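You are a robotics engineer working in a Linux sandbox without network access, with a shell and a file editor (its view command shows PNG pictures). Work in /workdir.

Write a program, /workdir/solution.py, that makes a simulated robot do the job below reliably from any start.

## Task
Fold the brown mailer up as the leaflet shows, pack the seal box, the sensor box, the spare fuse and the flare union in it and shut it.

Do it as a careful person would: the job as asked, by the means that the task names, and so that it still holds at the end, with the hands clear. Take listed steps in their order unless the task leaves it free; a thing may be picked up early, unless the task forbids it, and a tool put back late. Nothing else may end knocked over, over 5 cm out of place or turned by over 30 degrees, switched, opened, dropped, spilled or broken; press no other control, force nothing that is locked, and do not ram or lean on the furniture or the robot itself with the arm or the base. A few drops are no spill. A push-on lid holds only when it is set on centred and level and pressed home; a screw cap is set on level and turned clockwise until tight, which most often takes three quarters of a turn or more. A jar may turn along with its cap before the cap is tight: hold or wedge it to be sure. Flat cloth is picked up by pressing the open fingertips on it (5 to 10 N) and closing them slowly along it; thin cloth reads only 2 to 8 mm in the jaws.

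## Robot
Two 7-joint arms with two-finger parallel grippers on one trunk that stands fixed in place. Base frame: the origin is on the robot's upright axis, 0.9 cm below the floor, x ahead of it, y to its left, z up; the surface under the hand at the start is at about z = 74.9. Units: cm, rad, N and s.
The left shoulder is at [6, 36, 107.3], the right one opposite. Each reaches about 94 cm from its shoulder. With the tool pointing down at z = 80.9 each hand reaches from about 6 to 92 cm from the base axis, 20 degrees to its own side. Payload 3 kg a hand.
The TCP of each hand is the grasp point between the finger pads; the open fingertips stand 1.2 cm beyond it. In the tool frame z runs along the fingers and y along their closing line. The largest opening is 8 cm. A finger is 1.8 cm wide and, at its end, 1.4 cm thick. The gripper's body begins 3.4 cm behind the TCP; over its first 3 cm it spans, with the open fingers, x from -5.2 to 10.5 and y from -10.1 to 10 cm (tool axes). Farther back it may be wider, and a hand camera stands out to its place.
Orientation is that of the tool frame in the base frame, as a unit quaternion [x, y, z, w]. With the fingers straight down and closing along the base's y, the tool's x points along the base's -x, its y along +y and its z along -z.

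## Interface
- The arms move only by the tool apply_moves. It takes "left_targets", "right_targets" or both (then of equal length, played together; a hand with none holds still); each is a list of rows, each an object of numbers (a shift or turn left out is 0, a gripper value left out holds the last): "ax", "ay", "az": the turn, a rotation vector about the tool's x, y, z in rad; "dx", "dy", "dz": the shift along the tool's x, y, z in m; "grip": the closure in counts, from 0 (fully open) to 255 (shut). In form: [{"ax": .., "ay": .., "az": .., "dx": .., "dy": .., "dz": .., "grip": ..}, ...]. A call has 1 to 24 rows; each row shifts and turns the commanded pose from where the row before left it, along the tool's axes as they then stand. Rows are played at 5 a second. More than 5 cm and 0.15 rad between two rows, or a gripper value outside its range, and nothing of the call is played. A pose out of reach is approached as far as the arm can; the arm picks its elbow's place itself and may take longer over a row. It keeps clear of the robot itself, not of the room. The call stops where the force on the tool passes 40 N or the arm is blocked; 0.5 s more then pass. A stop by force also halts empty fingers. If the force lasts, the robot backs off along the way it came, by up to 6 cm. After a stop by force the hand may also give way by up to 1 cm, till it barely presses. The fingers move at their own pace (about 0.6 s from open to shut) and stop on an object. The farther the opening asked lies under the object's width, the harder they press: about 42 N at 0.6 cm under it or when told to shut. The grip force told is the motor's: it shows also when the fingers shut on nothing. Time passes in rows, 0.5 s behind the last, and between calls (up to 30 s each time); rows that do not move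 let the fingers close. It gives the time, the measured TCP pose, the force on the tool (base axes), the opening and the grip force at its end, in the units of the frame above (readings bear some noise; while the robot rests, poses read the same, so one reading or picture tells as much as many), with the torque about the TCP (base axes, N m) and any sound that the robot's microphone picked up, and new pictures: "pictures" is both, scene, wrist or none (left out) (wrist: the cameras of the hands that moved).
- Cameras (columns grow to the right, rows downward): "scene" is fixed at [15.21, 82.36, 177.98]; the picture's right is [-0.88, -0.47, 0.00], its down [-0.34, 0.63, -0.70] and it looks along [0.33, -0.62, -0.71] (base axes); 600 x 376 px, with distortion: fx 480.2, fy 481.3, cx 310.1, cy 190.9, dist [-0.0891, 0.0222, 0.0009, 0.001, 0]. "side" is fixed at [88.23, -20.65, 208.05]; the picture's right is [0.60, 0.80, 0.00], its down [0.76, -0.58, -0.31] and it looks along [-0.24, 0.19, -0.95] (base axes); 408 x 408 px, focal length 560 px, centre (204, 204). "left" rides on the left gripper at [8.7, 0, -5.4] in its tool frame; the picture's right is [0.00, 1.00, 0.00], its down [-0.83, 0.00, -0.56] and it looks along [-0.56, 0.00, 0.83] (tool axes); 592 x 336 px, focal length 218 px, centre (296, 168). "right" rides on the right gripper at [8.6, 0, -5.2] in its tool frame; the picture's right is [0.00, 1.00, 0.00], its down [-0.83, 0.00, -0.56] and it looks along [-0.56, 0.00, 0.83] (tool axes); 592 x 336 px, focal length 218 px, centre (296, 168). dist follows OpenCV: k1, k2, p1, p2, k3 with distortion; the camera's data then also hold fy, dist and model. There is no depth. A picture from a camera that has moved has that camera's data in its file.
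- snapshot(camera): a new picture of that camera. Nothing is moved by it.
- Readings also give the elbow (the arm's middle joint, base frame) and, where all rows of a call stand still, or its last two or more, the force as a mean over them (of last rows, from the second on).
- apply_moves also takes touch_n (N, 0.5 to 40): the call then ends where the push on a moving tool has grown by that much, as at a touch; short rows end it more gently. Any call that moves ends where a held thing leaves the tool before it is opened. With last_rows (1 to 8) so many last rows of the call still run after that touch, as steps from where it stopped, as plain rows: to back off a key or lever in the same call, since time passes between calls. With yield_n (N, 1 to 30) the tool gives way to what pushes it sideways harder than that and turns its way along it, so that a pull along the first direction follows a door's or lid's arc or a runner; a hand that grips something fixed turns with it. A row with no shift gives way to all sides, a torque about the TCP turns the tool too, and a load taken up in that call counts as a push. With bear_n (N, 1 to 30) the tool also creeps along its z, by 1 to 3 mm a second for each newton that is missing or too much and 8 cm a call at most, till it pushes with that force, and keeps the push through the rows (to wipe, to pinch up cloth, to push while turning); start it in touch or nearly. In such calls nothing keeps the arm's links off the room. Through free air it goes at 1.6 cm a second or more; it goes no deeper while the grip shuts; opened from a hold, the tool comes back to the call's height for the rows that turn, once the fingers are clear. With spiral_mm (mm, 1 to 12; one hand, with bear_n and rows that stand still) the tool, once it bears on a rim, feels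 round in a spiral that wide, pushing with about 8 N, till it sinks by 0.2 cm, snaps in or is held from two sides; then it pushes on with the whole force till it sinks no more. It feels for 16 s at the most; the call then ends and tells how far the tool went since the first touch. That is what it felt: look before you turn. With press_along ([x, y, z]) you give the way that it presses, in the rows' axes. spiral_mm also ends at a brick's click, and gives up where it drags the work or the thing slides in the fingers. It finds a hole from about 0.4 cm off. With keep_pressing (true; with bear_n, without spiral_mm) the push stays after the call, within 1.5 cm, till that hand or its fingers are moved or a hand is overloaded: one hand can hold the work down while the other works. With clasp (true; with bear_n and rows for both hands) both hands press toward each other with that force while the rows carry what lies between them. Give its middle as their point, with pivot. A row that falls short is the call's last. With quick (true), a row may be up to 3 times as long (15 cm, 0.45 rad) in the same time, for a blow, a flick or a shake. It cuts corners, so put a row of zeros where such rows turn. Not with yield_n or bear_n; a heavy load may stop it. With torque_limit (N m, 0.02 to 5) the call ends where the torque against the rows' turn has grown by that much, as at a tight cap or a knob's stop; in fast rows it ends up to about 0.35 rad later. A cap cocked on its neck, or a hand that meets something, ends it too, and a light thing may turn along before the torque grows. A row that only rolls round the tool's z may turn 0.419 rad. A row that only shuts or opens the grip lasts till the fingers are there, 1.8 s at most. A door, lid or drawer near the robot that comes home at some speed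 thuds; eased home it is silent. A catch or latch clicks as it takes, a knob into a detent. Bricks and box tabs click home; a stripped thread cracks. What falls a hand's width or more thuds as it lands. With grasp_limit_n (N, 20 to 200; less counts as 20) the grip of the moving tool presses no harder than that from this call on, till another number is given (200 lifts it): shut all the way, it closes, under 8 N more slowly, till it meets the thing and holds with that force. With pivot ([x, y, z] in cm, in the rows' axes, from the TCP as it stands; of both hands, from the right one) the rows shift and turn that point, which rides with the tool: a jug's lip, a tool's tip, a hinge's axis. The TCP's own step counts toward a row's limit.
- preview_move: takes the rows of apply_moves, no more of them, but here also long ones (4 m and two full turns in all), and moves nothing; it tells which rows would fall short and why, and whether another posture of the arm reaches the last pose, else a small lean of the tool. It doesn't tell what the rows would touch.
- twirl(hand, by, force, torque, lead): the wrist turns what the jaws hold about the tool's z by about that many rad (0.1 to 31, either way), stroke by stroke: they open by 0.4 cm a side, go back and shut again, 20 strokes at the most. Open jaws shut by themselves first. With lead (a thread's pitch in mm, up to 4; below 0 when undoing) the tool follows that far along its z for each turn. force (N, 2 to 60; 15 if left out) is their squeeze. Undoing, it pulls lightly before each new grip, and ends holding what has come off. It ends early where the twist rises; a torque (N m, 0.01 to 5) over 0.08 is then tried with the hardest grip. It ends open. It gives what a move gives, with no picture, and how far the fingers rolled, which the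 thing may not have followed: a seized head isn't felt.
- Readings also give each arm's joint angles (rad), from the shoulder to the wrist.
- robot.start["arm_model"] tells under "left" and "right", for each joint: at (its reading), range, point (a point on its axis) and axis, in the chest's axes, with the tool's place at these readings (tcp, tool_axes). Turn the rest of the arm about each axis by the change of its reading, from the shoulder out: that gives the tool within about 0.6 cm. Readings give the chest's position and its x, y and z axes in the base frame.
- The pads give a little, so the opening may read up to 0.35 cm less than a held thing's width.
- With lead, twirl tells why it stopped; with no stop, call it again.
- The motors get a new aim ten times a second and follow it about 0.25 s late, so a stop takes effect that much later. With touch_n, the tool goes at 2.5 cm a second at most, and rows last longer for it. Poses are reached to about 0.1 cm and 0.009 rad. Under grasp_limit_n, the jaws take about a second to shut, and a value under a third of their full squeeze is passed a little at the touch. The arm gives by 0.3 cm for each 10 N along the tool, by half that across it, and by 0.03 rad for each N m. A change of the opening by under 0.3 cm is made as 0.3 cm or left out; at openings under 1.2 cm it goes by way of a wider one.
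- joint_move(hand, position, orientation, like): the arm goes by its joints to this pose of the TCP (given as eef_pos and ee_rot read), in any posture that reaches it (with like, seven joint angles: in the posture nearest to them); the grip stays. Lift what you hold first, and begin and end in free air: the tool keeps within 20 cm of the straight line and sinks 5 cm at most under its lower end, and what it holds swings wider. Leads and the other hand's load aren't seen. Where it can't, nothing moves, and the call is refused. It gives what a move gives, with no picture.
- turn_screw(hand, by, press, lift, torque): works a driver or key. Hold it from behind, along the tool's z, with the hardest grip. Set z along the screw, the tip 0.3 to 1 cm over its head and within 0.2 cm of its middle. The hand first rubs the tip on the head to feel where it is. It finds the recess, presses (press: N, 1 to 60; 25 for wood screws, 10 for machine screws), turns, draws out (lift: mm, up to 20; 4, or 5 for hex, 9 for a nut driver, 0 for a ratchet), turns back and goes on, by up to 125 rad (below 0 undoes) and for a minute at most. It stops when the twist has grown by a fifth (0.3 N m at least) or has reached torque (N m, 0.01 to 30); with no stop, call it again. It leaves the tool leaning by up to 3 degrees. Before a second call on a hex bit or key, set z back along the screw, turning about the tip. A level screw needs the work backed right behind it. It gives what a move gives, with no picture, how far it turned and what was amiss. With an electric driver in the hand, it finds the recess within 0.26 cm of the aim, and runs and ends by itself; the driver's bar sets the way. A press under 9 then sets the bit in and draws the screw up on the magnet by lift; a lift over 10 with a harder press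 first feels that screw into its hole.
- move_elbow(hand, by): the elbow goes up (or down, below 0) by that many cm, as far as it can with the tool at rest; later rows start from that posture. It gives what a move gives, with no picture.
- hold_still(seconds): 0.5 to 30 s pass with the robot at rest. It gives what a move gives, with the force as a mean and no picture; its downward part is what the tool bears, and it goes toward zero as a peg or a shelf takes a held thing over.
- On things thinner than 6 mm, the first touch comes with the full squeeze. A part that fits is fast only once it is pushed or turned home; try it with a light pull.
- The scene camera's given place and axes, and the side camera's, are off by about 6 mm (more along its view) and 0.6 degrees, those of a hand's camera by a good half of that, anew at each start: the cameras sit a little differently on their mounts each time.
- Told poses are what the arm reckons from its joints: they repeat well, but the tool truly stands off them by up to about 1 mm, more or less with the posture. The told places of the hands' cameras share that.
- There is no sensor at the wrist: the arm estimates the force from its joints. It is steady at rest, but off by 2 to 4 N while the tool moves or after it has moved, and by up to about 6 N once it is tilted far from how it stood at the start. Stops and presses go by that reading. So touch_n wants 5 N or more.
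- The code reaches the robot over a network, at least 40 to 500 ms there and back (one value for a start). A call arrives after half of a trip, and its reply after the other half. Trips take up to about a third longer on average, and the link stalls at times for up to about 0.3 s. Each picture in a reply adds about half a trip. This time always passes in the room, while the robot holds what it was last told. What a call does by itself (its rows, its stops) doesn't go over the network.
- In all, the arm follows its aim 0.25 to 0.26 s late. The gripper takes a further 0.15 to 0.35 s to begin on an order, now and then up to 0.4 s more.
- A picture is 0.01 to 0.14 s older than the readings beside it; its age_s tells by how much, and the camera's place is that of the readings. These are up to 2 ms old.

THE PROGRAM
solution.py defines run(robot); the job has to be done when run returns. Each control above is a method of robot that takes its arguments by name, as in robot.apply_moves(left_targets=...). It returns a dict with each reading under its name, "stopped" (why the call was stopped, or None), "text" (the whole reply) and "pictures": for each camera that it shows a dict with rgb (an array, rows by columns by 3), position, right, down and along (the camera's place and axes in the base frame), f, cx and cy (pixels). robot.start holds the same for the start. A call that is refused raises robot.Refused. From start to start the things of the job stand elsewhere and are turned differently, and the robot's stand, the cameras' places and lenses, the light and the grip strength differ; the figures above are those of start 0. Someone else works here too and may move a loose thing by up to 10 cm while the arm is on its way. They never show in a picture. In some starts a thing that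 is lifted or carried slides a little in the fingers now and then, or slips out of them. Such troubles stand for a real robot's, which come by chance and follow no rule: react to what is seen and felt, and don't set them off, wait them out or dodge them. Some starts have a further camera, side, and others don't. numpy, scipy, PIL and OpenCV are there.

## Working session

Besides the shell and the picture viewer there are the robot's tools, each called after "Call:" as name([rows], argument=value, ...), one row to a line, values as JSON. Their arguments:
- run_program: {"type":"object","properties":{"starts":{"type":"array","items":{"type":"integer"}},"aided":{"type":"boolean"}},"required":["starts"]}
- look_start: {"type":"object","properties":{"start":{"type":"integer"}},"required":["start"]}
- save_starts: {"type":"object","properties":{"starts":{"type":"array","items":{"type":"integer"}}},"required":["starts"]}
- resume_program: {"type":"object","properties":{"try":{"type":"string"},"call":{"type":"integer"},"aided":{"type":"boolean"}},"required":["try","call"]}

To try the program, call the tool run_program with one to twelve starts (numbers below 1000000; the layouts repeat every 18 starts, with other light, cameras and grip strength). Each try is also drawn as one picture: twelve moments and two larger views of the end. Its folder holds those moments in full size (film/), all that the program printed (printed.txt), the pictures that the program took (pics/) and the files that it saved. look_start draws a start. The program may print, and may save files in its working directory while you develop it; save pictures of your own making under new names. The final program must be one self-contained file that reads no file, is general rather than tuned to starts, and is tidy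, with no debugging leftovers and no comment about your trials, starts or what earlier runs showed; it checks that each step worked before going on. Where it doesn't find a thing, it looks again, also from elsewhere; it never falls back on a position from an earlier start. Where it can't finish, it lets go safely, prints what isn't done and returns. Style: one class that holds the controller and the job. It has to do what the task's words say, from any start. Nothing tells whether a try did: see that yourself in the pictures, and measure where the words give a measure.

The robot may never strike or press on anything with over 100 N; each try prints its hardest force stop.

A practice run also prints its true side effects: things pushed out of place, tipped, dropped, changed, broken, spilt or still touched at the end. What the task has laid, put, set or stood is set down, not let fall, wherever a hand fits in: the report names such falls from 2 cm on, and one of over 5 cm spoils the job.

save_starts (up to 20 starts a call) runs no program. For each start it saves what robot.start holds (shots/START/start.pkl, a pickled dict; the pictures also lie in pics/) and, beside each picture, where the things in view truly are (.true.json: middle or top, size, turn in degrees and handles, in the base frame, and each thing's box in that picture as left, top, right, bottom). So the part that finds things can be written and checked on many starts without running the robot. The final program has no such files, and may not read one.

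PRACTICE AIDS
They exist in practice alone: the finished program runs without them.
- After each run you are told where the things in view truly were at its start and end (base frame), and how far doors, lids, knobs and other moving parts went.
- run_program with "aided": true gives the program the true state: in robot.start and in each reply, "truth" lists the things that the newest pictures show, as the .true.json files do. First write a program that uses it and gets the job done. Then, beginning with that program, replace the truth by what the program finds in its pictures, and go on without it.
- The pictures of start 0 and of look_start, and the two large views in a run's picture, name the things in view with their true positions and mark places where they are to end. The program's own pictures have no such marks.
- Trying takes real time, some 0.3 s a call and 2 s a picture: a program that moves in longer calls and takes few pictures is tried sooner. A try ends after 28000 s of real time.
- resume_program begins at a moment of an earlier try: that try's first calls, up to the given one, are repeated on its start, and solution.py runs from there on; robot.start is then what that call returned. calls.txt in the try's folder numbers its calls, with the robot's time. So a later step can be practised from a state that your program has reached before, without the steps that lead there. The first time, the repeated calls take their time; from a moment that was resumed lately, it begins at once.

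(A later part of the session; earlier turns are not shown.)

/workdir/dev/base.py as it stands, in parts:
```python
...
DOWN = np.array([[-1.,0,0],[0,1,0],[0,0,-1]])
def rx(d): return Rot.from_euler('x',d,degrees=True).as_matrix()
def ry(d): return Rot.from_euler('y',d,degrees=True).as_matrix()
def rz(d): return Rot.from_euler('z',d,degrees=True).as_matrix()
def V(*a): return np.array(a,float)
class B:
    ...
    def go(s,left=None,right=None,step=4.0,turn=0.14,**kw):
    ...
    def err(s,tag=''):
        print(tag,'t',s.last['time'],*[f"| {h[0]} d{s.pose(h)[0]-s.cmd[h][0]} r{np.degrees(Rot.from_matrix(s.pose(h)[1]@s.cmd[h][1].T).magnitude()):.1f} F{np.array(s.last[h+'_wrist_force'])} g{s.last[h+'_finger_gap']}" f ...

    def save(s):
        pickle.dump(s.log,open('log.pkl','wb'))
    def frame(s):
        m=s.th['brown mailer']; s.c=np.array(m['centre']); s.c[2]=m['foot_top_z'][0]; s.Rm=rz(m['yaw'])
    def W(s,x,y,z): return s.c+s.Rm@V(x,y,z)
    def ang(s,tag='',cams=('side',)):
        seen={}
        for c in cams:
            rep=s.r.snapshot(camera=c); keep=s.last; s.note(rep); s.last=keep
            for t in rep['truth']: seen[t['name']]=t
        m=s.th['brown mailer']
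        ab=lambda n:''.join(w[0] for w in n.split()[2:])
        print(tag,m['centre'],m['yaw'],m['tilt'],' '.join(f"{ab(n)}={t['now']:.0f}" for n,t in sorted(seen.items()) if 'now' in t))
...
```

View /workdir/v/a.png

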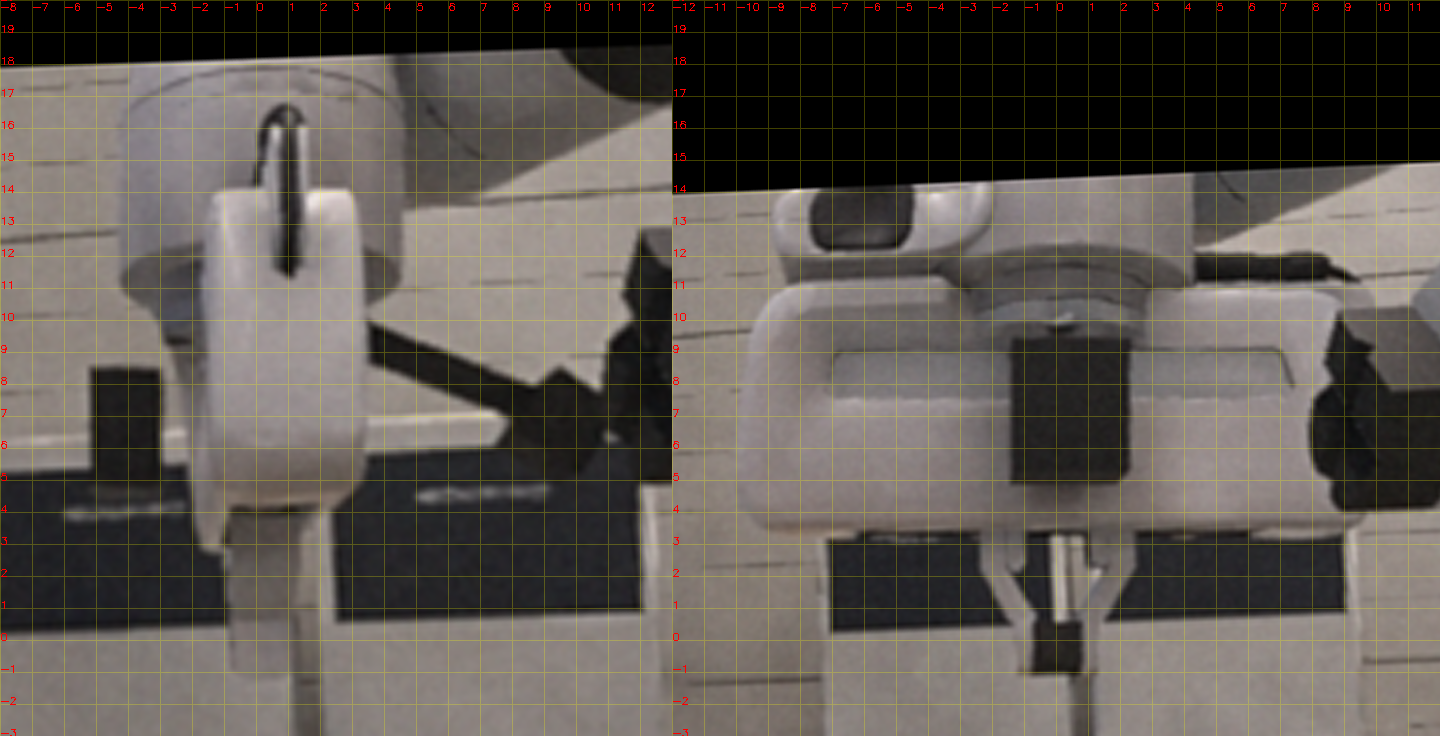

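View /workdir/v/b.png

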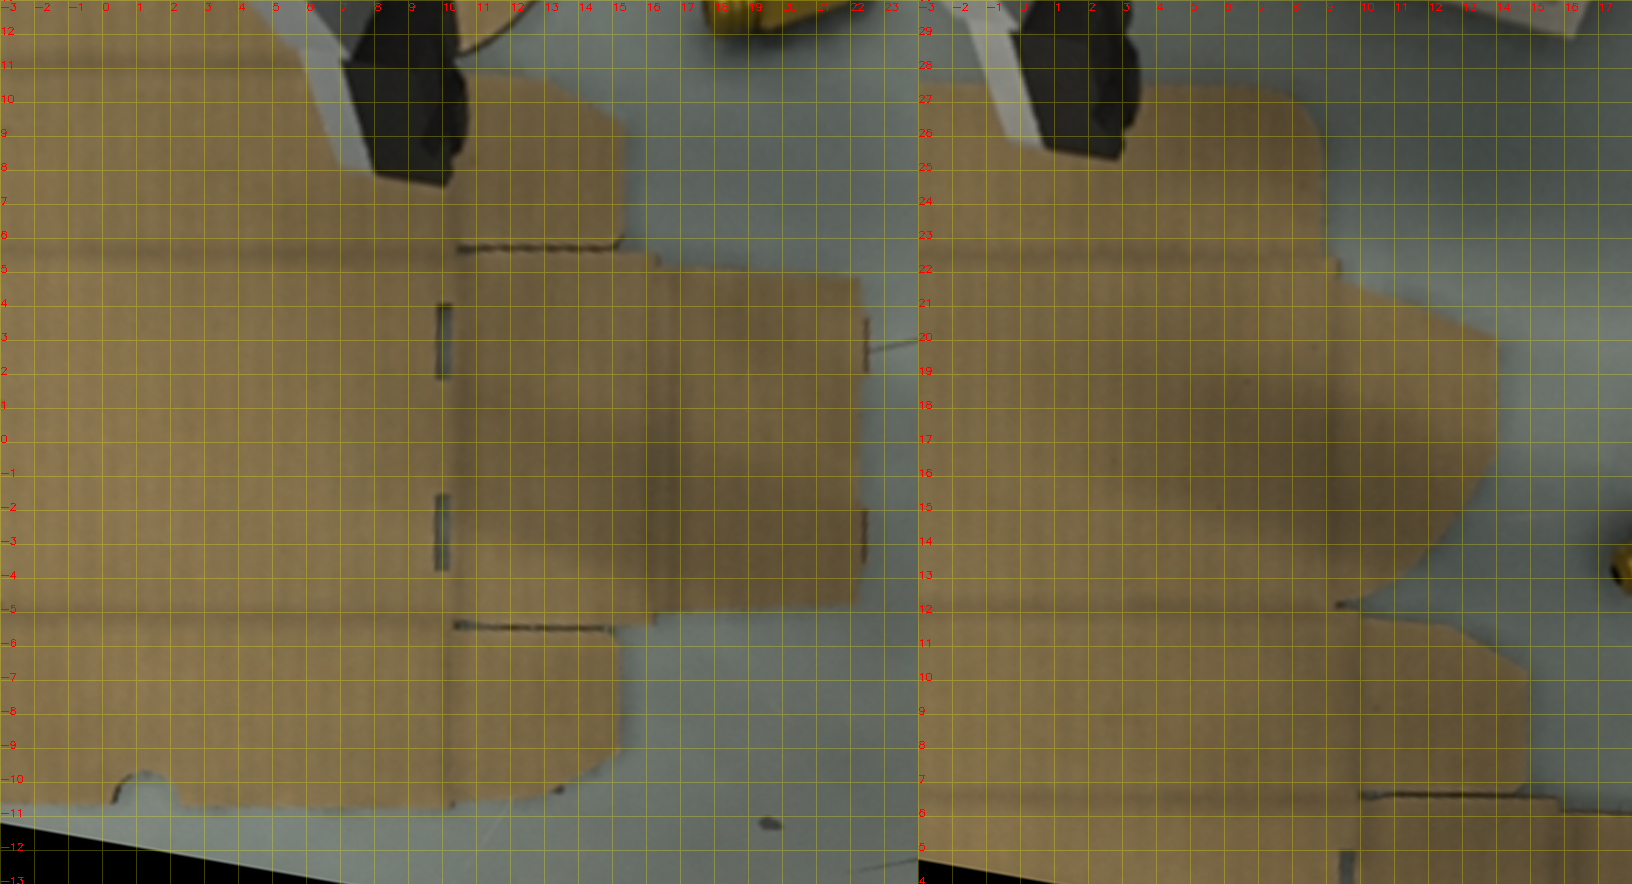

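```bash
cd /workdir; cat > dev/e2.py <<'EOF'
def run(robot):
    b=B(robot); b.frame()
    try: job(b)
    finally: b.save()
def job(b):
    RL=b.Rm@DOWN      # camera toward -x_m (left)
    RR=b.Rm@rz(180)@DOWN
    b.go(left=(b.W(-9,0,6),RL,4),right=(b.W(8,-10,6),RR,8)); b.err()
    b.go(left=(b.W(-9,0,1.8),RL,4),step=2); 
    for z in (1.6,1.5,1.4,1.3,1.2,1.1):
        b.go(left=[(b.W(-9,0,z),RL)]*2); b.err(z)
        if b.last['left_wrist_force'][2]>8: break
    T=b.Rm@rx(3)@b.Rm.T@RR
    def tcp(y,z,R=T):   # place of the inner tip corner of the finger on the -y_m side
        sgn=np.sign((b.Rm.T@R)[1,1])
        return b.W(7,y,z)-R@V(0,-4*sgn,1.2)
    b.go(right=(tcp(-12.1,0.8),T),step=2); b.err('above')
    b.go(right=(tcp(-12.1,0.15),T),step=0.3); b.err('low')
    for y in (-11.7,-11.6,-11.5,-11.4,-11.3):
        b.go(right=[(tcp(y,0.15),T)]*2); b.err(y)
    def arc(a,r): return (tcp(-5.67-r*np.cos(np.radians(a)),0.15+r*np.sin(np.radians(a))),T)
    b.ang('pressed',('right',))
    b.go(right=[arc(a,5.6) for a in (3,6,9,12,15)]); b.err(); b.ang('15',('right',))
    b.go(right=[arc(a,r) for a,r in ((20,5.5),(25,5.4),(30,5.3))]); b.err(); b.ang('30',('right',))
    b.go(right=[arc(a,r) for a,r in ((35,5.2),(40,5.1),(45,5),(50,5),(55,4.9),(60,4.8))]); b.err(); b.ang('60',('right',))
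    b.go(right=[arc(a,r) for a,r in ((70,4.6),(80,4.5),(90,4.5))]); b.err(); b.ang('90',('right',))
    b.go(right=[arc(a,4.5) for a in (80,70,60,50,40,30)]); b.err(); b.ang('back',('right','left'))
    b.go(right=[arc(a,4.5) for a in (40,60,80,90,100,110,120)]); b.err(); b.ang('120',('right','left'))
    b.go(right=[arc(a,4.5) for a in (100,80,70,60,50,40,30)]); b.err(); b.ang('back',('right','left'))
    b.r.hold_still(seconds=10); b.ang('10s',('right','left'))
EOF
cat dev/base.py dev/e2.py > solution.py
```

```text
(no output)
```

Call:
run_program(starts=[3], aided=true)

```text
start 3: the program ran to its end; ended at 46 s after 35 calls; force stops 0; side effects: kit mailer is still touched; picture: runs/004_start3/film.png
truly, at the start (base frame, cm): brown mailer middle [54.8, 4.7, 74.9], turned -79.0 degrees; seal box middle [71.0, 32.1, 75.7], turned 94.0 degrees; brown mailer inside top [55.2, 4.8, 75.1], turned -79.0 degrees; sensor box middle [61.3, 31.8, 75.7], turned 139.0 degrees; spare fuse middle [48.9, -26.6, 76.0], turned 58.0 degrees; flare union middle [68.4, -32.4, 75.7], turned 119.0 degrees; brown mailer left wall top middle [51.8, 20.5, 74.9], turned to 0.0 degrees (shut 90.0, open 0.0); brown mailer right inner wall middle [58.3, -14.2, 74.9], turned to 0.0 degrees (shut 90.0, open 0.0); brown mailer left inner wall middle [51.2, 23.7, 74.9], turned to 0.0 degrees (shut 90.0, open 0.0); brown mailer left outer wall middle [52.4, 17.3, 74.9], turned to -0.0 degrees (shut 90.0, open 0.0); brown mailer right wall top middle [57.7, -11.1, 74.9], turned to 0.0 degrees (shut 90.0, open 0.0); brown mailer left front ear middle [44.2, 15.0, 74.9], turned to -0.0 degrees (shut 90.0, open 0.0); brown mailer right outer wall middle [57.1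, -7.8, 74.9], turned to -0.0 degrees (shut 90.0, open 0.0); brown mailer right front ear middle [48.7, -8.6, 74.9], turned to -0.0 degrees (shut 90.0, open 0.0); brown mailer left back ear middle [60.9, 18.1, 74.9], turned to 0.0 degrees (shut 90.0, open 0.0); brown mailer right back ear middle [65.3, -5.5, 74.9], turned to 0.0 degrees (shut 90.0, open 0.0)
truly, at the end (base frame, cm): brown mailer middle [54.9, 4.7, 74.9], turned -79.0 degrees; seal box middle [71.0, 32.1, 75.7], turned 94.0 degrees; brown mailer inside top [55.3, 4.8, 75.1], turned -79.0 degrees; sensor box middle [61.3, 31.8, 75.7], turned 139.0 degrees; spare fuse middle [48.9, -26.6, 76.0], turned 58.0 degrees; flare union middle [68.4, -32.4, 75.7], turned 119.0 degrees; brown mailer left outer wall middle [52.4, 17.3, 74.9], turned to 0.0 degrees (shut 90.0, open 0.0); brown mailer right front ear middle [48.9, -8.6, 75.0], turned to 0.0 degrees (shut 90.0, open 0.0); brown mailer left wall top middle [51.8, 20.5, 74.9], turned to -0.0 degrees (shut 90.0, open 0.0); brown mailer front wall middle [46.5, 3.1, 75.0], turned to 0.6 degrees (shut 90.0, open 0.0); brown mailer left front ear middle [44.3, 14.9, 75.0], turned to 0.0 degrees (shut 90.0, open 0.0); brown mailer right outer wall middle [57.4, -7.8, 74.9], turned to -0.0 degrees (shut 90.0, open 0.0); brown mailer left back ear middle [60.9, 18.1, 74.9], turned to 0.0 degrees (shut 90.0, open 0.0); brown mailer left inner wall middle [51.2, 23.7, 74.9], turned to -0.0 degrees (shut 90.0, open 0.0); brown mailer right wall top middle [58.0, -11.0, 74.9], turned to -0.0 degrees (shut 90.0, open 0.0); brown mailer back wall middle [63.4, 6.4, 74.9], turned to -0.0 degrees (shut 90.0, open 0.0)
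truly, parts that move: brown mailer left wall top turns from 90 (shut) to 0 (open) degrees: 0 at the start, 0 to 0 on the way, -0 at the end; brown mailer right inner wall turns from 90 (shut) to 0 (open) degrees: 0 at the start, 0 to 0 on the way, 0 at the end; brown mailer left inner wall turns from 90 (shut) to 0 (open) degrees: 0 at the start, 0 to 0 on the way, -0 at the end; brown mailer left outer wall turns from 90 (shut) to 0 (open) degrees: -0 at the start, -0 to -0 on the way, 0 at the end; brown mailer right wall top turns from 90 (shut) to 0 (open) degrees: 0 at the start, 0 to 0 on the way, -0 at the end; brown mailer left front ear turns from 90 (shut) to 0 (open) degrees: -0 at the start, -0 to -0 on the way, 0 at the end; brown mailer right outer wall turns from 90 (shut) to 0 (open) degrees: -0 at the start, -0 to -0 on the way, -0 at the end; brown mailer right front ear turns from 90 (shut) to 0 (open) degrees: -0 at the start, -0 to -0 on the way, 0 at the end
4.0 | r d[-0.02  0.07 -0.01] r0.2 F[ 0.2  0.2 -0.4] g8.0
above t 11.5 | l d[0.04 0.02 0.31] r0.3 F[-1.3  2.8 10.2] g3.99 | r d[-0.06  0.03  0.01] r0.3 F[-0.3  0.4 -0.7] g8.0
low t 12.8 | l d[0.04 0.02 0.31] r0.3 F[-1.3  3.2  9.7] g3.99 | r d[-0.02  0.07  0.  ] r0.2 F[ 0.2  0.2 -1.1] g8.0
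-11.7 t 13.9 | l d[0.04 0.02 0.31] r0.3 F[-1.1  3.6  9.6] g3.99 | r d[-0.04  0.04  0.03] r0.3 F[-1.1 -0.6 -0.9] g8.0
-11.6 t 15.0 | l d[0.04 0.02 0.31] r0.3 F[-1.1  3.6  9.6] g3.99 | r d[-0.02  0.    0.05] r0.3 F[-0.8  0.5 -0.9] g8.0
-11.5 t 16.2 | l d[0.05 0.02 0.31] r0.3 F[-1.   3.6  9.5] g3.99 | r d[-0.05  0.06 -0.09] r0.3 F[-1.6  0.2 -1. ] g8.0
-11.4 t 17.3 | l d[ 0.1  -0.01  0.32] r0.5 F[-0.5  3.3  9.2] g4.0 | r d[-0.03  0.01 -0.07] r0.3 F[-1.6  0.  -0.3] g8.0
-11.3 t 18.4 | l d[ 0.11 -0.01  0.32] r0.5 F[-0.4  3.4  9.2] g4.0 | r d[-0.1  -0.01 -0.08] r0.3 F[-2.7 -1.2 -0.4] g8.0
pressed [54.9, 4.7, 74.9] -79.0 0 bw=-0 fw=0 lbe=0 lfe=0 liw=-0 low=0 lwt=-0 rfe=0 row=0 rwt=-0
 t 20.4 | l d[ 0.1  -0.02  0.32] r0.2 F[0.9 1.7 8.9] g3.98 | r d[ 0.    0.08 -0.02] r0.3 F[-0.7  0.8 -1.5] g8.0
15 [54.9, 4.7, 74.9] -79.0 0 bw=-0 fw=1 lbe=0 lfe=0 liw=-0 low=0 lwt=-0 rfe=0 row=0 rwt=-0
 t 22.1 | l d[ 0.1  -0.02  0.32] r0.2 F[0.5 1.7 9.4] g3.98 | r d[-0.06  0.01 -0.03] r0.3 F[-1.   1.5 -1. ] g8.0
30 [54.9, 4.7, 74.9] -79.0 0 bw=-0 fw=1 lbe=0 lfe=0 liw=-0 low=0 lwt=-0 rfe=0 row=0 rwt=-0
 t 24.4 | l d[ 0.1  -0.02  0.32] r0.2 F[1.  1.7 8.9] g3.98 | r d[-0.03  0.03  0.01] r0.3 F[-0.6  0.4 -1.2] g8.0
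60 [54.9, 4.7, 74.9] -79.0 0 bw=-0 fw=1 lbe=0 lfe=0 liw=-0 low=0 lwt=-0 rfe=0 row=0 rwt=-0
 t 26.0 | l d[ 0.08 -0.02  0.32] r0.2 F[-0.3  2.5 10. ] g3.98 | r d[-0.08  0.03 -0.01] r0.3 F[-1.1  0.  -1.5] g8.0
90 [54.9, 4.7, 74.9] -79.0 0 bw=-0 fw=1 lbe=0 lfe=0 liw=-0 low=0 lwt=-0 rfe=0 row=0 rwt=-0
 t 28.3 | l d[ 0.08 -0.02  0.32] r0.2 F[0.2 2.3 8.9] g3.98 | r d[-0.09 -0.01 -0.08] r0.3 F[-0.9  0.9 -0.1] g8.0
back [54.9, 4.7, 74.9] -79.0 0 bw=-0 fw=1 lbe=0 lfe=0 liw=-0 low=0 lwt=-0 rfe=0 row=0 rwt=-0
 t 31.1 | l d[ 0.08 -0.02  0.32] r0.2 F[-0.1  2.6  9.6] g3.98 | r d[-0.06  0.02 -0.05] r0.3 F[-0.9  0.8  0.1] g8.0
120 [54.9, 4.7, 74.9] -79.0 0 bw=-0 lbe=0 lfe=0 liw=-0 low=0 lwt=-0 rbe=0 rfe=0 row=0 rwt=-0
 t 33.9 | l d[ 0.08 -0.02  0.32] r0.2 F[0.1 2.2 9.2] g3.98 | r d[-0.01 -0.01  0.01] r0.2 F[-0.6  1.2 -0.4] g8.0
back [54.9, 4.7, 74.9] -79.0 0 bw=-0 fw=1 lbe=0 lfe=0 liw=-0 low=0 lwt=-0 rfe=0 row=0 rwt=-0
10s [54.9, 4.7, 74.9] -79.0 0 bw=-0 fw=1 lbe=0 lfe=0 liw=-0 low=0 lwt=-0 rfe=0 row=-0 rwt=-0
```

```bash
cd /workdir; head -8 runs/004_start3/printed.txt | cut -c1-90; cat > dev/e2.py <<'EOF'
def run(robot):
    b=B(robot); b.frame()
    try: job(b)
    finally: b.save()
def job(b):
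    RL=b.Rm@DOWN      # camera toward -x_m (left)
    RR=b.Rm@rz(180)@DOWN
    b.go(left=(b.W(-8,0,6),RL,8),right=(b.W(8,-10,6),RR,8)); b.err()
    b.go(left=(b.W(-8,0,1.8),RL,8),step=2); 
    b.go(left=(b.W(-8,0,0.75),RL,8),step=.2); b.err('hold')
    T=b.Rm@rx(3)@b.Rm.T@RR
    def tcp(y,z,R=T):   # place of the inner tip corner of the finger on the -y_m side
        sgn=np.sign((b.Rm.T@R)[1,1])
        return b.W(7,y,z)-R@V(0,-4*sgn,1.2)
    b.go(right=(tcp(-12.1,0.8),T),step=2)
    b.go(right=(tcp(-12.1,0.15),T),step=0.3); b.err('low')
    for y in (-11.5,-11.2,-11.0,-10.8):
        b.go(right=[(tcp(y,0.15),T)]*2); b.err(y)
    def arc(a,r): return (tcp(-5.67-r*np.cos(np.radians(a)),0.15+r*np.sin(np.radians(a))),T)
    b.ang('pressed',('right',))
    b.go(right=[arc(a,5.1) for a in (2,4,6)]); b.err(); b.ang('6',('right',))
    b.go(right=[arc(a,5.1) for a in (9,12,15)]); b.err(); b.ang('15',('right',))
    b.go(right=[arc(a,r) for a,r in ((20,5.1),(25,5.1),(30,5.1))]); b.err(); b.ang('30',('right',))
    b.go(right=[arc(a,r) for a,r in ((35,5.1),(40,5.1),(45,5),(50,5),(55,4.9),(60,4.8))]); b.err(); b.ang('60',('right',))
    b.go(right=[arc(a,r) for a,r in ((70,4.6),(80,4.5),(90,4.5))]); b.err(); b.ang('90',('right',))
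    b.go(right=[arc(a,4.5) for a in (80,70,60,50,40,30)]); b.ang('back',('right',))
    b.go(right=[arc(a,4.5) for a in (40,60,80,90,100,110,120)]); b.err(); b.ang('120',('right','left'))
    b.go(right=[arc(a,4.5) for a in (100,80,70,60,50,40,30)]); b.ang('back',('right','left'))
    b.r.hold_still(seconds=10); b.ang('10s',('right','left'))
EOF
cat dev/base.py dev/e2.py > solution.py
```

```text
 t 3.2 | l d[ 0.01  0.01 -0.01] r0.3 F[-1.6  1.6  2.3] g4.0 | r d[-0.01  0.07 -0.02] r0.3 
1.6 t 5.7 | l d[ 0.01 -0.    0.06] r0.4 F[-0.4  1.3  2.3] g4.0 | r d[-0.01  0.07 -0.02] r0
1.5 t 6.8 | l d[0.01 0.03 0.04] r0.4 F[0.1 1.6 2.9] g4.0 | r d[-0.01  0.07 -0.01] r0.3 F[ 
1.4 t 7.9 | l d[0.02 0.03 0.11] r0.3 F[0.1 2.4 4.2] g4.0 | r d[-0.01  0.07 -0.01] r0.3 F[ 
1.3 t 9.0 | l d[0.02 0.03 0.21] r0.3 F[-1.1  3.1  7.7] g4.0 | r d[-0.01  0.07 -0.01] r0.3 
1.2 t 10.2 | l d[0.02 0.03 0.31] r0.3 F[-1.9  3.6 10. ] g4.0 | r d[-0.02  0.07 -0.01] r0.2
above t 11.5 | l d[0.04 0.02 0.31] r0.3 F[-1.3  2.8 10.2] g3.99 | r d[-0.06  0.03  0.01] r
low t 12.8 | l d[0.04 0.02 0.31] r0.3 F[-1.3  3.2  9.7] g3.99 | r d[-0.02  0.07  0.  ] r0.
```

Call:
run_program(starts=[3], aided=true)

```text
start 3: the program ran to its end; ended at 42 s after 31 calls; force stops 0; side effects: kit mailer is still touched; picture: runs/005_start3/film.png
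truly, at the start (base frame, cm): brown mailer middle [54.8, 4.7, 74.9], turned -79.0 degrees; seal box middle [71.0, 32.1, 75.7], turned 94.0 degrees; brown mailer inside top [55.2, 4.8, 75.1], turned -79.0 degrees; sensor box middle [61.3, 31.8, 75.7], turned 139.0 degrees; spare fuse middle [48.9, -26.6, 76.0], turned 58.0 degrees; flare union middle [68.4, -32.4, 75.7], turned 119.0 degrees; brown mailer left wall top middle [51.8, 20.5, 74.9], turned to 0.0 degrees (shut 90.0, open 0.0); brown mailer right inner wall middle [58.3, -14.2, 74.9], turned to 0.0 degrees (shut 90.0, open 0.0); brown mailer left inner wall middle [51.2, 23.7, 74.9], turned to 0.0 degrees (shut 90.0, open 0.0); brown mailer left outer wall middle [52.4, 17.3, 74.9], turned to -0.0 degrees (shut 90.0, open 0.0); brown mailer right wall top middle [57.7, -11.1, 74.9], turned to 0.0 degrees (shut 90.0, open 0.0); brown mailer left front ear middle [44.2, 15.0, 74.9], turned to -0.0 degrees (shut 90.0, open 0.0); brown mailer right outer wall middle [57.1, -7.8, 74.9], turned to -0.0 degrees (shut 90.0, open 0.0); brown mailer right front ear middle [48.7, -8.6, 74.9], turned to -0.0 degrees (shut 90.0, open 0.0); brown mailer left back ear middle [60.9, 18.1, 74.9], turned to 0.0 degrees (shut 90.0, open 0.0); brown mailer right back ear middle [65.3, -5.5, 74.9], turned to 0.0 degrees (shut 90.0, open 0.0)
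truly, at the end (base frame, cm): brown mailer middle [55.1, 4.7, 74.9], turned -78.0 degrees; seal box middle [71.0, 32.1, 75.7], turned 94.0 degrees; brown mailer inside top [55.5, 4.8, 75.1], turned -78.0 degrees; sensor box middle [61.3, 31.8, 75.7], turned 139.0 degrees; spare fuse middle [48.9, -26.6, 76.0], turned 58.0 degrees; flare union middle [68.4, -32.4, 75.7], turned 119.0 degrees; brown mailer left outer wall middle [52.5, 17.3, 74.9], turned to 0.0 degrees (shut 90.0, open 0.0); brown mailer right front ear middle [49.3, -8.7, 75.0], turned to 0.0 degrees (shut 90.0, open 0.0); brown mailer front wall middle [46.8, 3.0, 75.0], turned to 1.2 degrees (shut 90.0, open 0.0); brown mailer left wall top middle [51.9, 20.5, 74.9], turned to -0.0 degrees (shut 90.0, open 0.0); brown mailer right outer wall middle [57.8, -7.8, 74.9], turned to 0.0 degrees (shut 90.0, open 0.0); brown mailer left front ear middle [44.4, 14.7, 75.0], turned to 0.0 degrees (shut 90.0, open 0.0); brown mailer left back ear middle [61.0, 18.2, 74.9], turned to 0.0 degrees (shut 90.0, open 0.0); brown mailer left inner wall middle [51.2, 23.6, 74.9], turned to -0.0 degrees (shut 90.0, open 0.0); brown mailer right wall top middle [58.4, -11.0, 74.9], turned to -0.0 degrees (shut 90.0, open 0.0); brown mailer back wall middle [63.6, 6.5, 74.9], turned to -0.0 degrees (shut 90.0, open 0.0)
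truly, parts that move: brown mailer left wall top turns from 90 (shut) to 0 (open) degrees: 0 at the start, 0 to 0 on the way, -0 at the end; brown mailer right inner wall turns from 90 (shut) to 0 (open) degrees: 0 at the start, 0 to 0 on the way, 0 at the end; brown mailer left inner wall turns from 90 (shut) to 0 (open) degrees: 0 at the start, 0 to 0 on the way, -0 at the end; brown mailer left outer wall turns from 90 (shut) to 0 (open) degrees: -0 at the start, -0 to -0 on the way, 0 at the end; brown mailer right wall top turns from 90 (shut) to 0 (open) degrees: 0 at the start, 0 to 0 on the way, -0 at the end; brown mailer left front ear turns from 90 (shut) to 0 (open) degrees: -0 at the start, -0 to -0 on the way, 0 at the end; brown mailer right outer wall turns from 90 (shut) to 0 (open) degrees: -0 at the start, -0 to -0 on the way, 0 at the end; brown mailer right front ear turns from 90 (shut) to 0 (open) degrees: -0 at the start, -0 to -0 on the way, 0 at the end
 t 3.2 | l d[-0.    0.05  0.03] r0.3 F[-1.6  1.8  2. ] g8.0 | r d[-0.08  0.05 -0.07] r0.3 F[ 0.6  0.3 -0.5] g8.0
hold t 6.5 | l d[0.02 0.04 0.76] r0.2 F[-3.7  4.  19.3] g7.96 | r d[-0.08  0.02 -0.02] r0.2 F[ 0.4  0.5 -0.6] g8.0
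low t 9.1 | l d[0.02 0.04 0.76] r0.2 F[-4.1  3.9 20.1] g7.96 | r d[-0.05  0.04  0.01] r0.1 F[-0.1  1.9 -1.1] g8.0
-11.5 t 10.2 | l d[0.02 0.04 0.76] r0.2 F[-3.5  3.8 19.2] g7.96 | r d[-0.09  0.03  0.03] r0.1 F[-0.4  2.  -1.2] g8.0
-11.2 t 11.4 | l d[ 0.12 -0.    0.76] r0.4 F[-2.1  1.7 18.6] g8.0 | r d[-0.07  0.04  0.02] r0.3 F[-3.6  0.7 -0.8] g8.0
-11.0 t 12.5 | l d[ 0.15 -0.    0.76] r0.8 F[-1.8  2.1 17.8] g8.0 | r d[-0.15  0.    0.01] r0.3 F[-5.  -1.  -0.6] g8.0
-10.8 t 13.6 | l d[0.22 0.04 0.75] r0.9 F[-0.4  2.1 17. ] g8.0 | r d[-0.22 -0.05 -0.04] r0.3 F[-5.7 -2.  -0.6] g8.0
pressed [55.1, 4.8, 74.9] -78.0 0 bw=-0 fw=0 lbe=0 lfe=0 liw=-0 low=0 lwt=-0 rfe=0 row=0 rwt=-0
 t 15.2 | l d[0.26 0.03 0.75] r0.8 F[ 0.3  2.  16.7] g8.0 | r d[0.03 0.05 0.02] r0.1 F[-1.   1.7 -1.3] g8.0
6 [55.2, 4.8, 74.9] -78.0 0 bw=-0 fw=1 lbe=0 lfe=0 liw=-0 low=0 lwt=-0 rfe=0 row=0 rwt=-0
 t 16.9 | l d[0.25 0.02 0.75] r0.8 F[ 0.2  1.8 16.9] g8.0 | r d[-0.02 -0.02 -0.02] r0.1 F[-0.9  0.5 -1.8] g8.0
15 [55.2, 4.8, 74.9] -78.0 0 bw=-0 fw=1 lbe=0 lfe=0 liw=-0 low=0 lwt=-0 rfe=0 row=0 rwt=-0
 t 18.6 | l d[0.25 0.02 0.75] r0.8 F[-0.2  2.  17.4] g8.0 | r d[0.01 0.01 0.02] r0.1 F[-0.5  0.7 -1. ] g8.0
30 [55.2, 4.7, 74.9] -78.0 0 bw=-0 fw=1 lbe=0 lfe=0 liw=-0 low=0 lwt=-0 rfe=0 row=0 rwt=-0
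 t 20.8 | l d[0.25 0.02 0.75] r0.8 F[ 0.   1.7 16.9] g8.0 | r d[-0.03  0.03 -0.  ] r0.1 F[-0.8  0.5 -0.4] g8.0
60 [55.2, 4.7, 74.9] -78.0 0 bw=-0 fw=1 lbe=0 lfe=0 liw=-0 low=0 lwt=-0 rfe=0 row=0 rwt=-0
 t 22.5 | l d[0.25 0.02 0.75] r0.6 F[ 0.1  1.5 17. ] g8.0 | r d[-0.08  0.03  0.  ] r0.1 F[-1.5  1.  -0.6] g8.0
90 [55.2, 4.7, 74.9] -78.0 0 bw=-0 fw=1 lbe=0 lfe=0 liw=-0 low=0 lwt=-0 rfe=0 row=0 rwt=-0
back [55.2, 4.7, 74.9] -78.0 0 bw=-0 fw=1 lbe=0 lfe=0 liw=-0 low=0 lwt=-0 rfe=0 row=0 rwt=-0
 t 27.2 | l d[0.25 0.02 0.75] r0.6 F[-0.3  1.6 17.3] g8.0 | r d[-0.08  0.01  0.04] r0.1 F[-0.4  0.8 -0.8] g8.0
120 [55.2, 4.7, 74.9] -78.0 0 fw=1 lbe=0 lfe=0 liw=-0 low=0 lwt=-0 rbe=0 rfe=0 row=0 rwt=-0
back [55.2, 4.7, 74.9] -78.0 0 bw=-0 fw=1 lbe=0 lfe=0 liw=-0 low=0 lwt=-0 rfe=0 row=0 rwt=-0
10s [55.1, 4.7, 74.9] -78.0 0 bw=-0 fw=1 lbe=0 lfe=0 liw=-0 low=0 lwt=-0 rfe=0 row=0 rwt=-0
```

```bash
cd /workdir; cat >> dev/base.py <<'EOF'
def ori(az): return rz(az-180)@DOWN
EOF
cat > dev/e2.py <<'EOF'
def run(robot):
    b=B(robot); b.frame()
    try: job(b)
    finally: b.save()
def job(b):
    def F(tag): print(tag,'F',b.Rm.T@np.array(b.last['right_wrist_force']),'L',b.Rm.T@np.array(b.last['left_wrist_force']),end=' ')
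    RL=b.Rm@ori(180); RR=b.Rm@ori(0)
    b.go(left=(b.W(-8,0,6),RL,8),right=(b.W(8,-10,6),RR,8))
    b.go(left=(b.W(-8,0,1.8),RL,8),step=2); 
    b.go(left=(b.W(-8,0,0.6),RL,8),step=.2); b.err('hold')
    T=b.Rm@rx(1.5)@ori(0)
    def tcp(y,z,R=T):
        sgn=np.sign((b.Rm.T@R)[1,1])
        return b.W(7,y,z)-R@V(0,-4*sgn,1.2)
    def arc(a,r): return (tcp(-5.67-r*np.cos(np.radians(a)),0.13+r*np.sin(np.radians(a))),T)
    b.go(right=(tcp(-12.1,0.8),T),step=2)
    for k in range(4):
        b.go(right=(tcp(-12.1,0.13),T),step=0.4)
        b.go(right=(tcp(-10.7+.1*k,0.13),T),step=0.4); F('push')
        b.go(right=[arc(a,5.0-.1*k) for a in (3,6,9,12)]); F('up'); b.ang(k,('right',))
        b.go(right=(tcp(-12.1,1),T),step=2)
    # side wall
    T2=b.Rm@ry(2)@ori(-90)
    def tcp2(x,z,R=T2):
        sgn=np.sign((b.Rm.T@R)[0,1])
        return b.W(x,0,z)-R@V(0,4*sgn,1.2)
    def arc2(a,r,t=2):
        R=b.Rm@ry(t)@ori(-90)
        return (tcp2(9.85+r*np.cos(np.radians(a)),0.12+r*np.sin(np.radians(a)),R),R)
    b.go(right=[(tcp(-13,8),T),(tcp2(23,8),T2),(tcp2(23,0.8),T2)])
    b.go(right=(tcp2(23,0.12),T2),step=.3); F('low')
    for x in (22.3,22.0,21.8):
        b.go(right=(tcp2(x,0.12),T2),step=.3); F(x)
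    b.go(right=[arc2(a,11.95) for a in (1,2,4,6)]); F('up'); b.ang(6,('right',))
    b.go(right=[arc2(a,11.95) for a in (8,10,12,15)]); F('up'); b.ang(15,('right',))
    b.go(right=[arc2(a,r,t) for a,r,t in ((18,11.9,15),(20,11.7,30),(22,11.3,40),(24,10.5,45))]); F('up'); b.ang(24,('right',))
    b.go(right=[arc2(a,r,t) for a,r,t in ((30,10.5,45),(40,10.5,45))]); F('up'); b.ang(40,('right',))
    b.go(right=[arc2(a,r,t) for a,r,t in ((30,11,45),(20,13,45),(15,18,45))]); F('up'); b.ang('rel',('right','side'))
EOF
cat dev/base.py dev/e2.py > solution.py
```

```text
(no output)
```

Call:
run_program(starts=[3], aided=true)

```text
start 3: the program ran to its end; ended at 49 s after 40 calls; force stops 0; side effects: kit mailer is still touched; picture: runs/006_start3/film.png
truly, at the start (base frame, cm): brown mailer middle [54.8, 4.7, 74.9], turned -79.0 degrees; seal box middle [71.0, 32.1, 75.7], turned 94.0 degrees; brown mailer inside top [55.2, 4.8, 75.1], turned -79.0 degrees; sensor box middle [61.3, 31.8, 75.7], turned 139.0 degrees; spare fuse middle [48.9, -26.6, 76.0], turned 58.0 degrees; flare union middle [68.4, -32.4, 75.7], turned 119.0 degrees; brown mailer left wall top middle [51.8, 20.5, 74.9], turned to 0.0 degrees (shut 90.0, open 0.0); brown mailer right inner wall middle [58.3, -14.2, 74.9], turned to 0.0 degrees (shut 90.0, open 0.0); brown mailer left inner wall middle [51.2, 23.7, 74.9], turned to 0.0 degrees (shut 90.0, open 0.0); brown mailer left outer wall middle [52.4, 17.3, 74.9], turned to -0.0 degrees (shut 90.0, open 0.0); brown mailer right wall top middle [57.7, -11.1, 74.9], turned to 0.0 degrees (shut 90.0, open 0.0); brown mailer left front ear middle [44.2, 15.0, 74.9], turned to -0.0 degrees (shut 90.0, open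 0.0); brown mailer right outer wall middle [57.1, -7.8, 74.9], turned to -0.0 degrees (shut 90.0, open 0.0); brown mailer right front ear middle [48.7, -8.6, 74.9], turned to -0.0 degrees (shut 90.0, open 0.0); brown mailer left back ear middle [60.9, 18.1, 74.9], turned to 0.0 degrees (shut 90.0, open 0.0); brown mailer right back ear middle [65.3, -5.5, 74.9], turned to 0.0 degrees (shut 90.0, open 0.0)
truly, at the end (base frame, cm): brown mailer middle [55.3, 4.9, 74.9], turned -78.0 degrees; seal box middle [71.0, 32.1, 75.7], turned 94.0 degrees; brown mailer inside top [55.6, 4.9, 75.1], turned -78.0 degrees; sensor box middle [61.3, 31.8, 75.7], turned 139.0 degrees; spare fuse middle [48.9, -26.6, 76.0], turned 58.0 degrees; flare union middle [68.4, -32.4, 75.7], turned 119.0 degrees; brown mailer left outer wall middle [52.5, 17.4, 74.9], turned to 0.0 degrees (shut 90.0, open 0.0); brown mailer left wall top middle [51.9, 20.6, 74.9], turned to -0.0 degrees (shut 90.0, open 0.0); brown mailer right inner wall middle [59.3, -13.8, 76.2], turned to 12.9 degrees (shut 90.0, open 0.0); brown mailer left front ear middle [44.4, 14.8, 74.9], turned to 0.0 degrees (shut 90.0, open 0.0); brown mailer left back ear middle [61.0, 18.4, 74.9], turned to 0.0 degrees (shut 90.0, open 0.0); brown mailer left inner wall middle [51.2, 23.7, 74.9], turned to -0.0 degrees (shut 90.0, open 0.0); brown mailer front wall middle [46.9, 3.0, 74.9], turned to 0.2 degrees (shut 90.0, open 0.0); brown mailer back wall middle [63.7, 6.7, 74.9], turned to 0.0 degrees (shut 90.0, open 0.0); brown mailer right wall top middle [58.6, -10.9, 75.0], turned to 10.1 degrees (shut 90.0, open 0.0); brown mailer right outer wall middle [58.0, -7.7, 74.9], turned to -0.0 degrees (shut 90.0, open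 0.0)
truly, parts that move: brown mailer left wall top turns from 90 (shut) to 0 (open) degrees: 0 at the start, 0 to 0 on the way, -0 at the end; brown mailer right inner wall turns from 90 (shut) to 0 (open) degrees: 0 at the start, 0 to 34.2 on the way, 12.9 at the end; brown mailer left inner wall turns from 90 (shut) to 0 (open) degrees: 0 at the start, 0 to 0 on the way, -0 at the end; brown mailer left outer wall turns from 90 (shut) to 0 (open) degrees: -0 at the start, -0 to -0 on the way, 0 at the end; brown mailer right wall top turns from 90 (shut) to 0 (open) degrees: 0 at the start, 0 to 29.6 on the way, 10.1 at the end; brown mailer left front ear turns from 90 (shut) to 0 (open) degrees: -0 at the start, -0 to -0 on the way, 0 at the end; brown mailer right outer wall turns from 90 (shut) to 0 (open) degrees: -0 at the start, -0 to 8.3 on the way, -0 at the end; brown mailer right front ear turns from 90 (shut) to 0 (open) degrees: -0 at the start, -0 to -0 on the way, 0 at the end
hold t 6.5 | l d[0.02 0.03 0.9 ] r0.2 F[-5.2  5.1 24.3] g7.96 | r d[-0.08  0.01 -0.01] r0.2 F[ 0.3  0.5 -0.6] g8.0
push F [ 2.47 -6.69  0.7 ] L [-4.35 -0.38 21.6 ] up F [-0.45 -0.22 -2.2 ] L [-3.88 -0.06 21.3 ] 0 [55.2, 4.8, 74.9] -78.0 0 bw=0 fw=1 lbe=0 lfe=0 liw=-0 low=0 lwt=-0 rfe=0 row=0 rwt=0
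push F [-0.59 -7.73  0.6 ] L [-3.71  0.31 21.4 ] up F [-0.24 -5.96 -2.9 ] L [-3.34  0.65 21.1 ] 1 [55.3, 4.8, 74.9] -77.0 0 bw=0 fw=8 lbe=0 lfe=0 liw=-0 low=0 lwt=-0 rfe=0 row=0 rwt=0
push F [ 0.89 -8.02  1.  ] L [-3.3   1.35 19.8 ] up F [-0.35 -0.75 -1.2 ] L [-2.81  1.26 19.6 ] 2 [55.3, 4.8, 74.9] -78.0 0 bw=0 fw=1 lbe=0 lfe=0 liw=-0 low=0 lwt=-0 rfe=0 row=0 rwt=0
push F [ 1.79 -7.58  0.8 ] L [-3.99  1.49 20.1 ] up F [ 0.04 -7.14 -0.8 ] L [-4.3   1.45 21.6 ] 3 [55.4, 4.8, 74.9] -77.0 0 bw=-0 fw=0 lbe=0 lfe=0 liw=-0 low=0 lwt=-0 rfe=0 row=0 rwt=0
low F [-1.12 -0.5  -0.4 ] L [-3.57  1.   20.6 ] 22.3 F [ 0.7   0.47 -0.6 ] L [-3.44  1.18 20.  ] 22.0 F [ 4.67 -0.6  -1.  ] L [-3.87  1.06 20.1 ] 21.8 F [ 7.18 -1.29 -0.7 ] L [-3.99  0.98 20.5 ] up F [ 6.63 -0.47 -1.3 ] L [-4.75  0.72 20.6 ] 6 [55.3, 4.8, 74.9] -78.0 0 lbe=0 lfe=0 liw=-0 low=0 lwt=-0 rbe=0 rfe=0 riw=4 row=2 rwt=4
up F [ 4.74  0.81 -0.4 ] L [-4.42  0.86 20.4 ] 15 [55.2, 4.8, 74.9] -78.0 0 fw=0 lbe=0 lfe=0 liw=-0 low=0 lwt=-0 rfe=0 riw=9 row=6 rwt=10
up F [ 9.7  -1.48  6.4 ] L [-5.2   1.01 20.4 ] 24 [55.3, 4.9, 74.9] -78.0 0 bw=-0 fw=0 lbe=0 lfe=0 liw=-0 low=0 lwt=-0 riw=26 row=-0 rwt=25
up F [ 2.57  0.11 -0.4 ] L [-4.71  0.92 20.  ] 40 [55.3, 4.9, 74.9] -78.0 0 bw=0 fw=0 lbe=0 lfe=0 liw=-0 low=0 lwt=-0 riw=34 row=8 rwt=30
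up F [-0.73  1.47 -1.5 ] L [-5.4   0.54 21.1 ] rel [55.3, 4.9, 74.9] -78.0 0 bw=0 fw=0 lbe=0 lfe=0 liw=-0 low=0 lwt=-0 riw=13 row=-0 rwt=10
```

```bash
cd /workdir; cat > dev/e2.py <<'EOF'
def run(robot):
    b=B(robot); b.frame()
    try: job(b)
    finally: b.save()
def job(b):
    def F(tag): print(tag,'F',b.Rm.T@np.array(b.last['right_wrist_force']),'L',b.Rm.T@np.array(b.last['left_wrist_force']),end=' ')
    RL=b.Rm@ry(-15)@ori(180); 
    T=b.Rm@rx(1.5)@ry(10)@ori(0)
    def tcp(y,z,R=T):
        sgn=np.sign((b.Rm.T@R)[1,1])
        return b.W(3.5,y,z)-R@V(0.9,-4*sgn,1.2)
    hold=lambda z: b.W(-6,0,z)-RL@V(0.9,0,1.2)
    b.go(left=(hold(5),RL,8),right=(tcp(-12.1,5),T,8))
    b.go(left=(hold(.6),RL,8),step=2); 
    b.go(left=(hold(-.6),RL,8),step=.2); b.err('hold')
    def arc(a,r): return (tcp(-5.67-r*np.cos(np.radians(a)),0.1+r*np.sin(np.radians(a))),T)
    b.go(right=(tcp(-12.1,0.8),T),step=2)
    b.go(right=(tcp(-12.1,0.1),T),step=0.3); F('low')
    b.go(right=(tcp(-10.5,0.1),T),step=0.2); F('push'); b.ang(0,('right',))
    for A in (10,20,30,45):
        b.go(right=[arc(a,4.8) for a in (A-7.5,A-5,A-2.5,A)]); F('up'); b.ang(A,('right',))
    b.go(right=[arc(45,6.5),arc(10,7)]); b.ang('rel',('right',))
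    b.go(right=[arc(10,5.5),arc(15,4.5)],step=1)
    for A in (60,90,110,130,150):
        b.go(right=[arc(a,4.5) for a in range(20,A+1,10)]); F('up'); b.ang(A,('right',))
        b.go(right=[arc(a,4.5) for a in range(A,19,-10)]+[arc(15,5.5)]); b.ang('rel',('right',))
    b.r.hold_still(seconds=20); b.ang('20s',('right','left'))
EOF
cat dev/base.py dev/e2.py > solution.py
```

```text
(no output)
```

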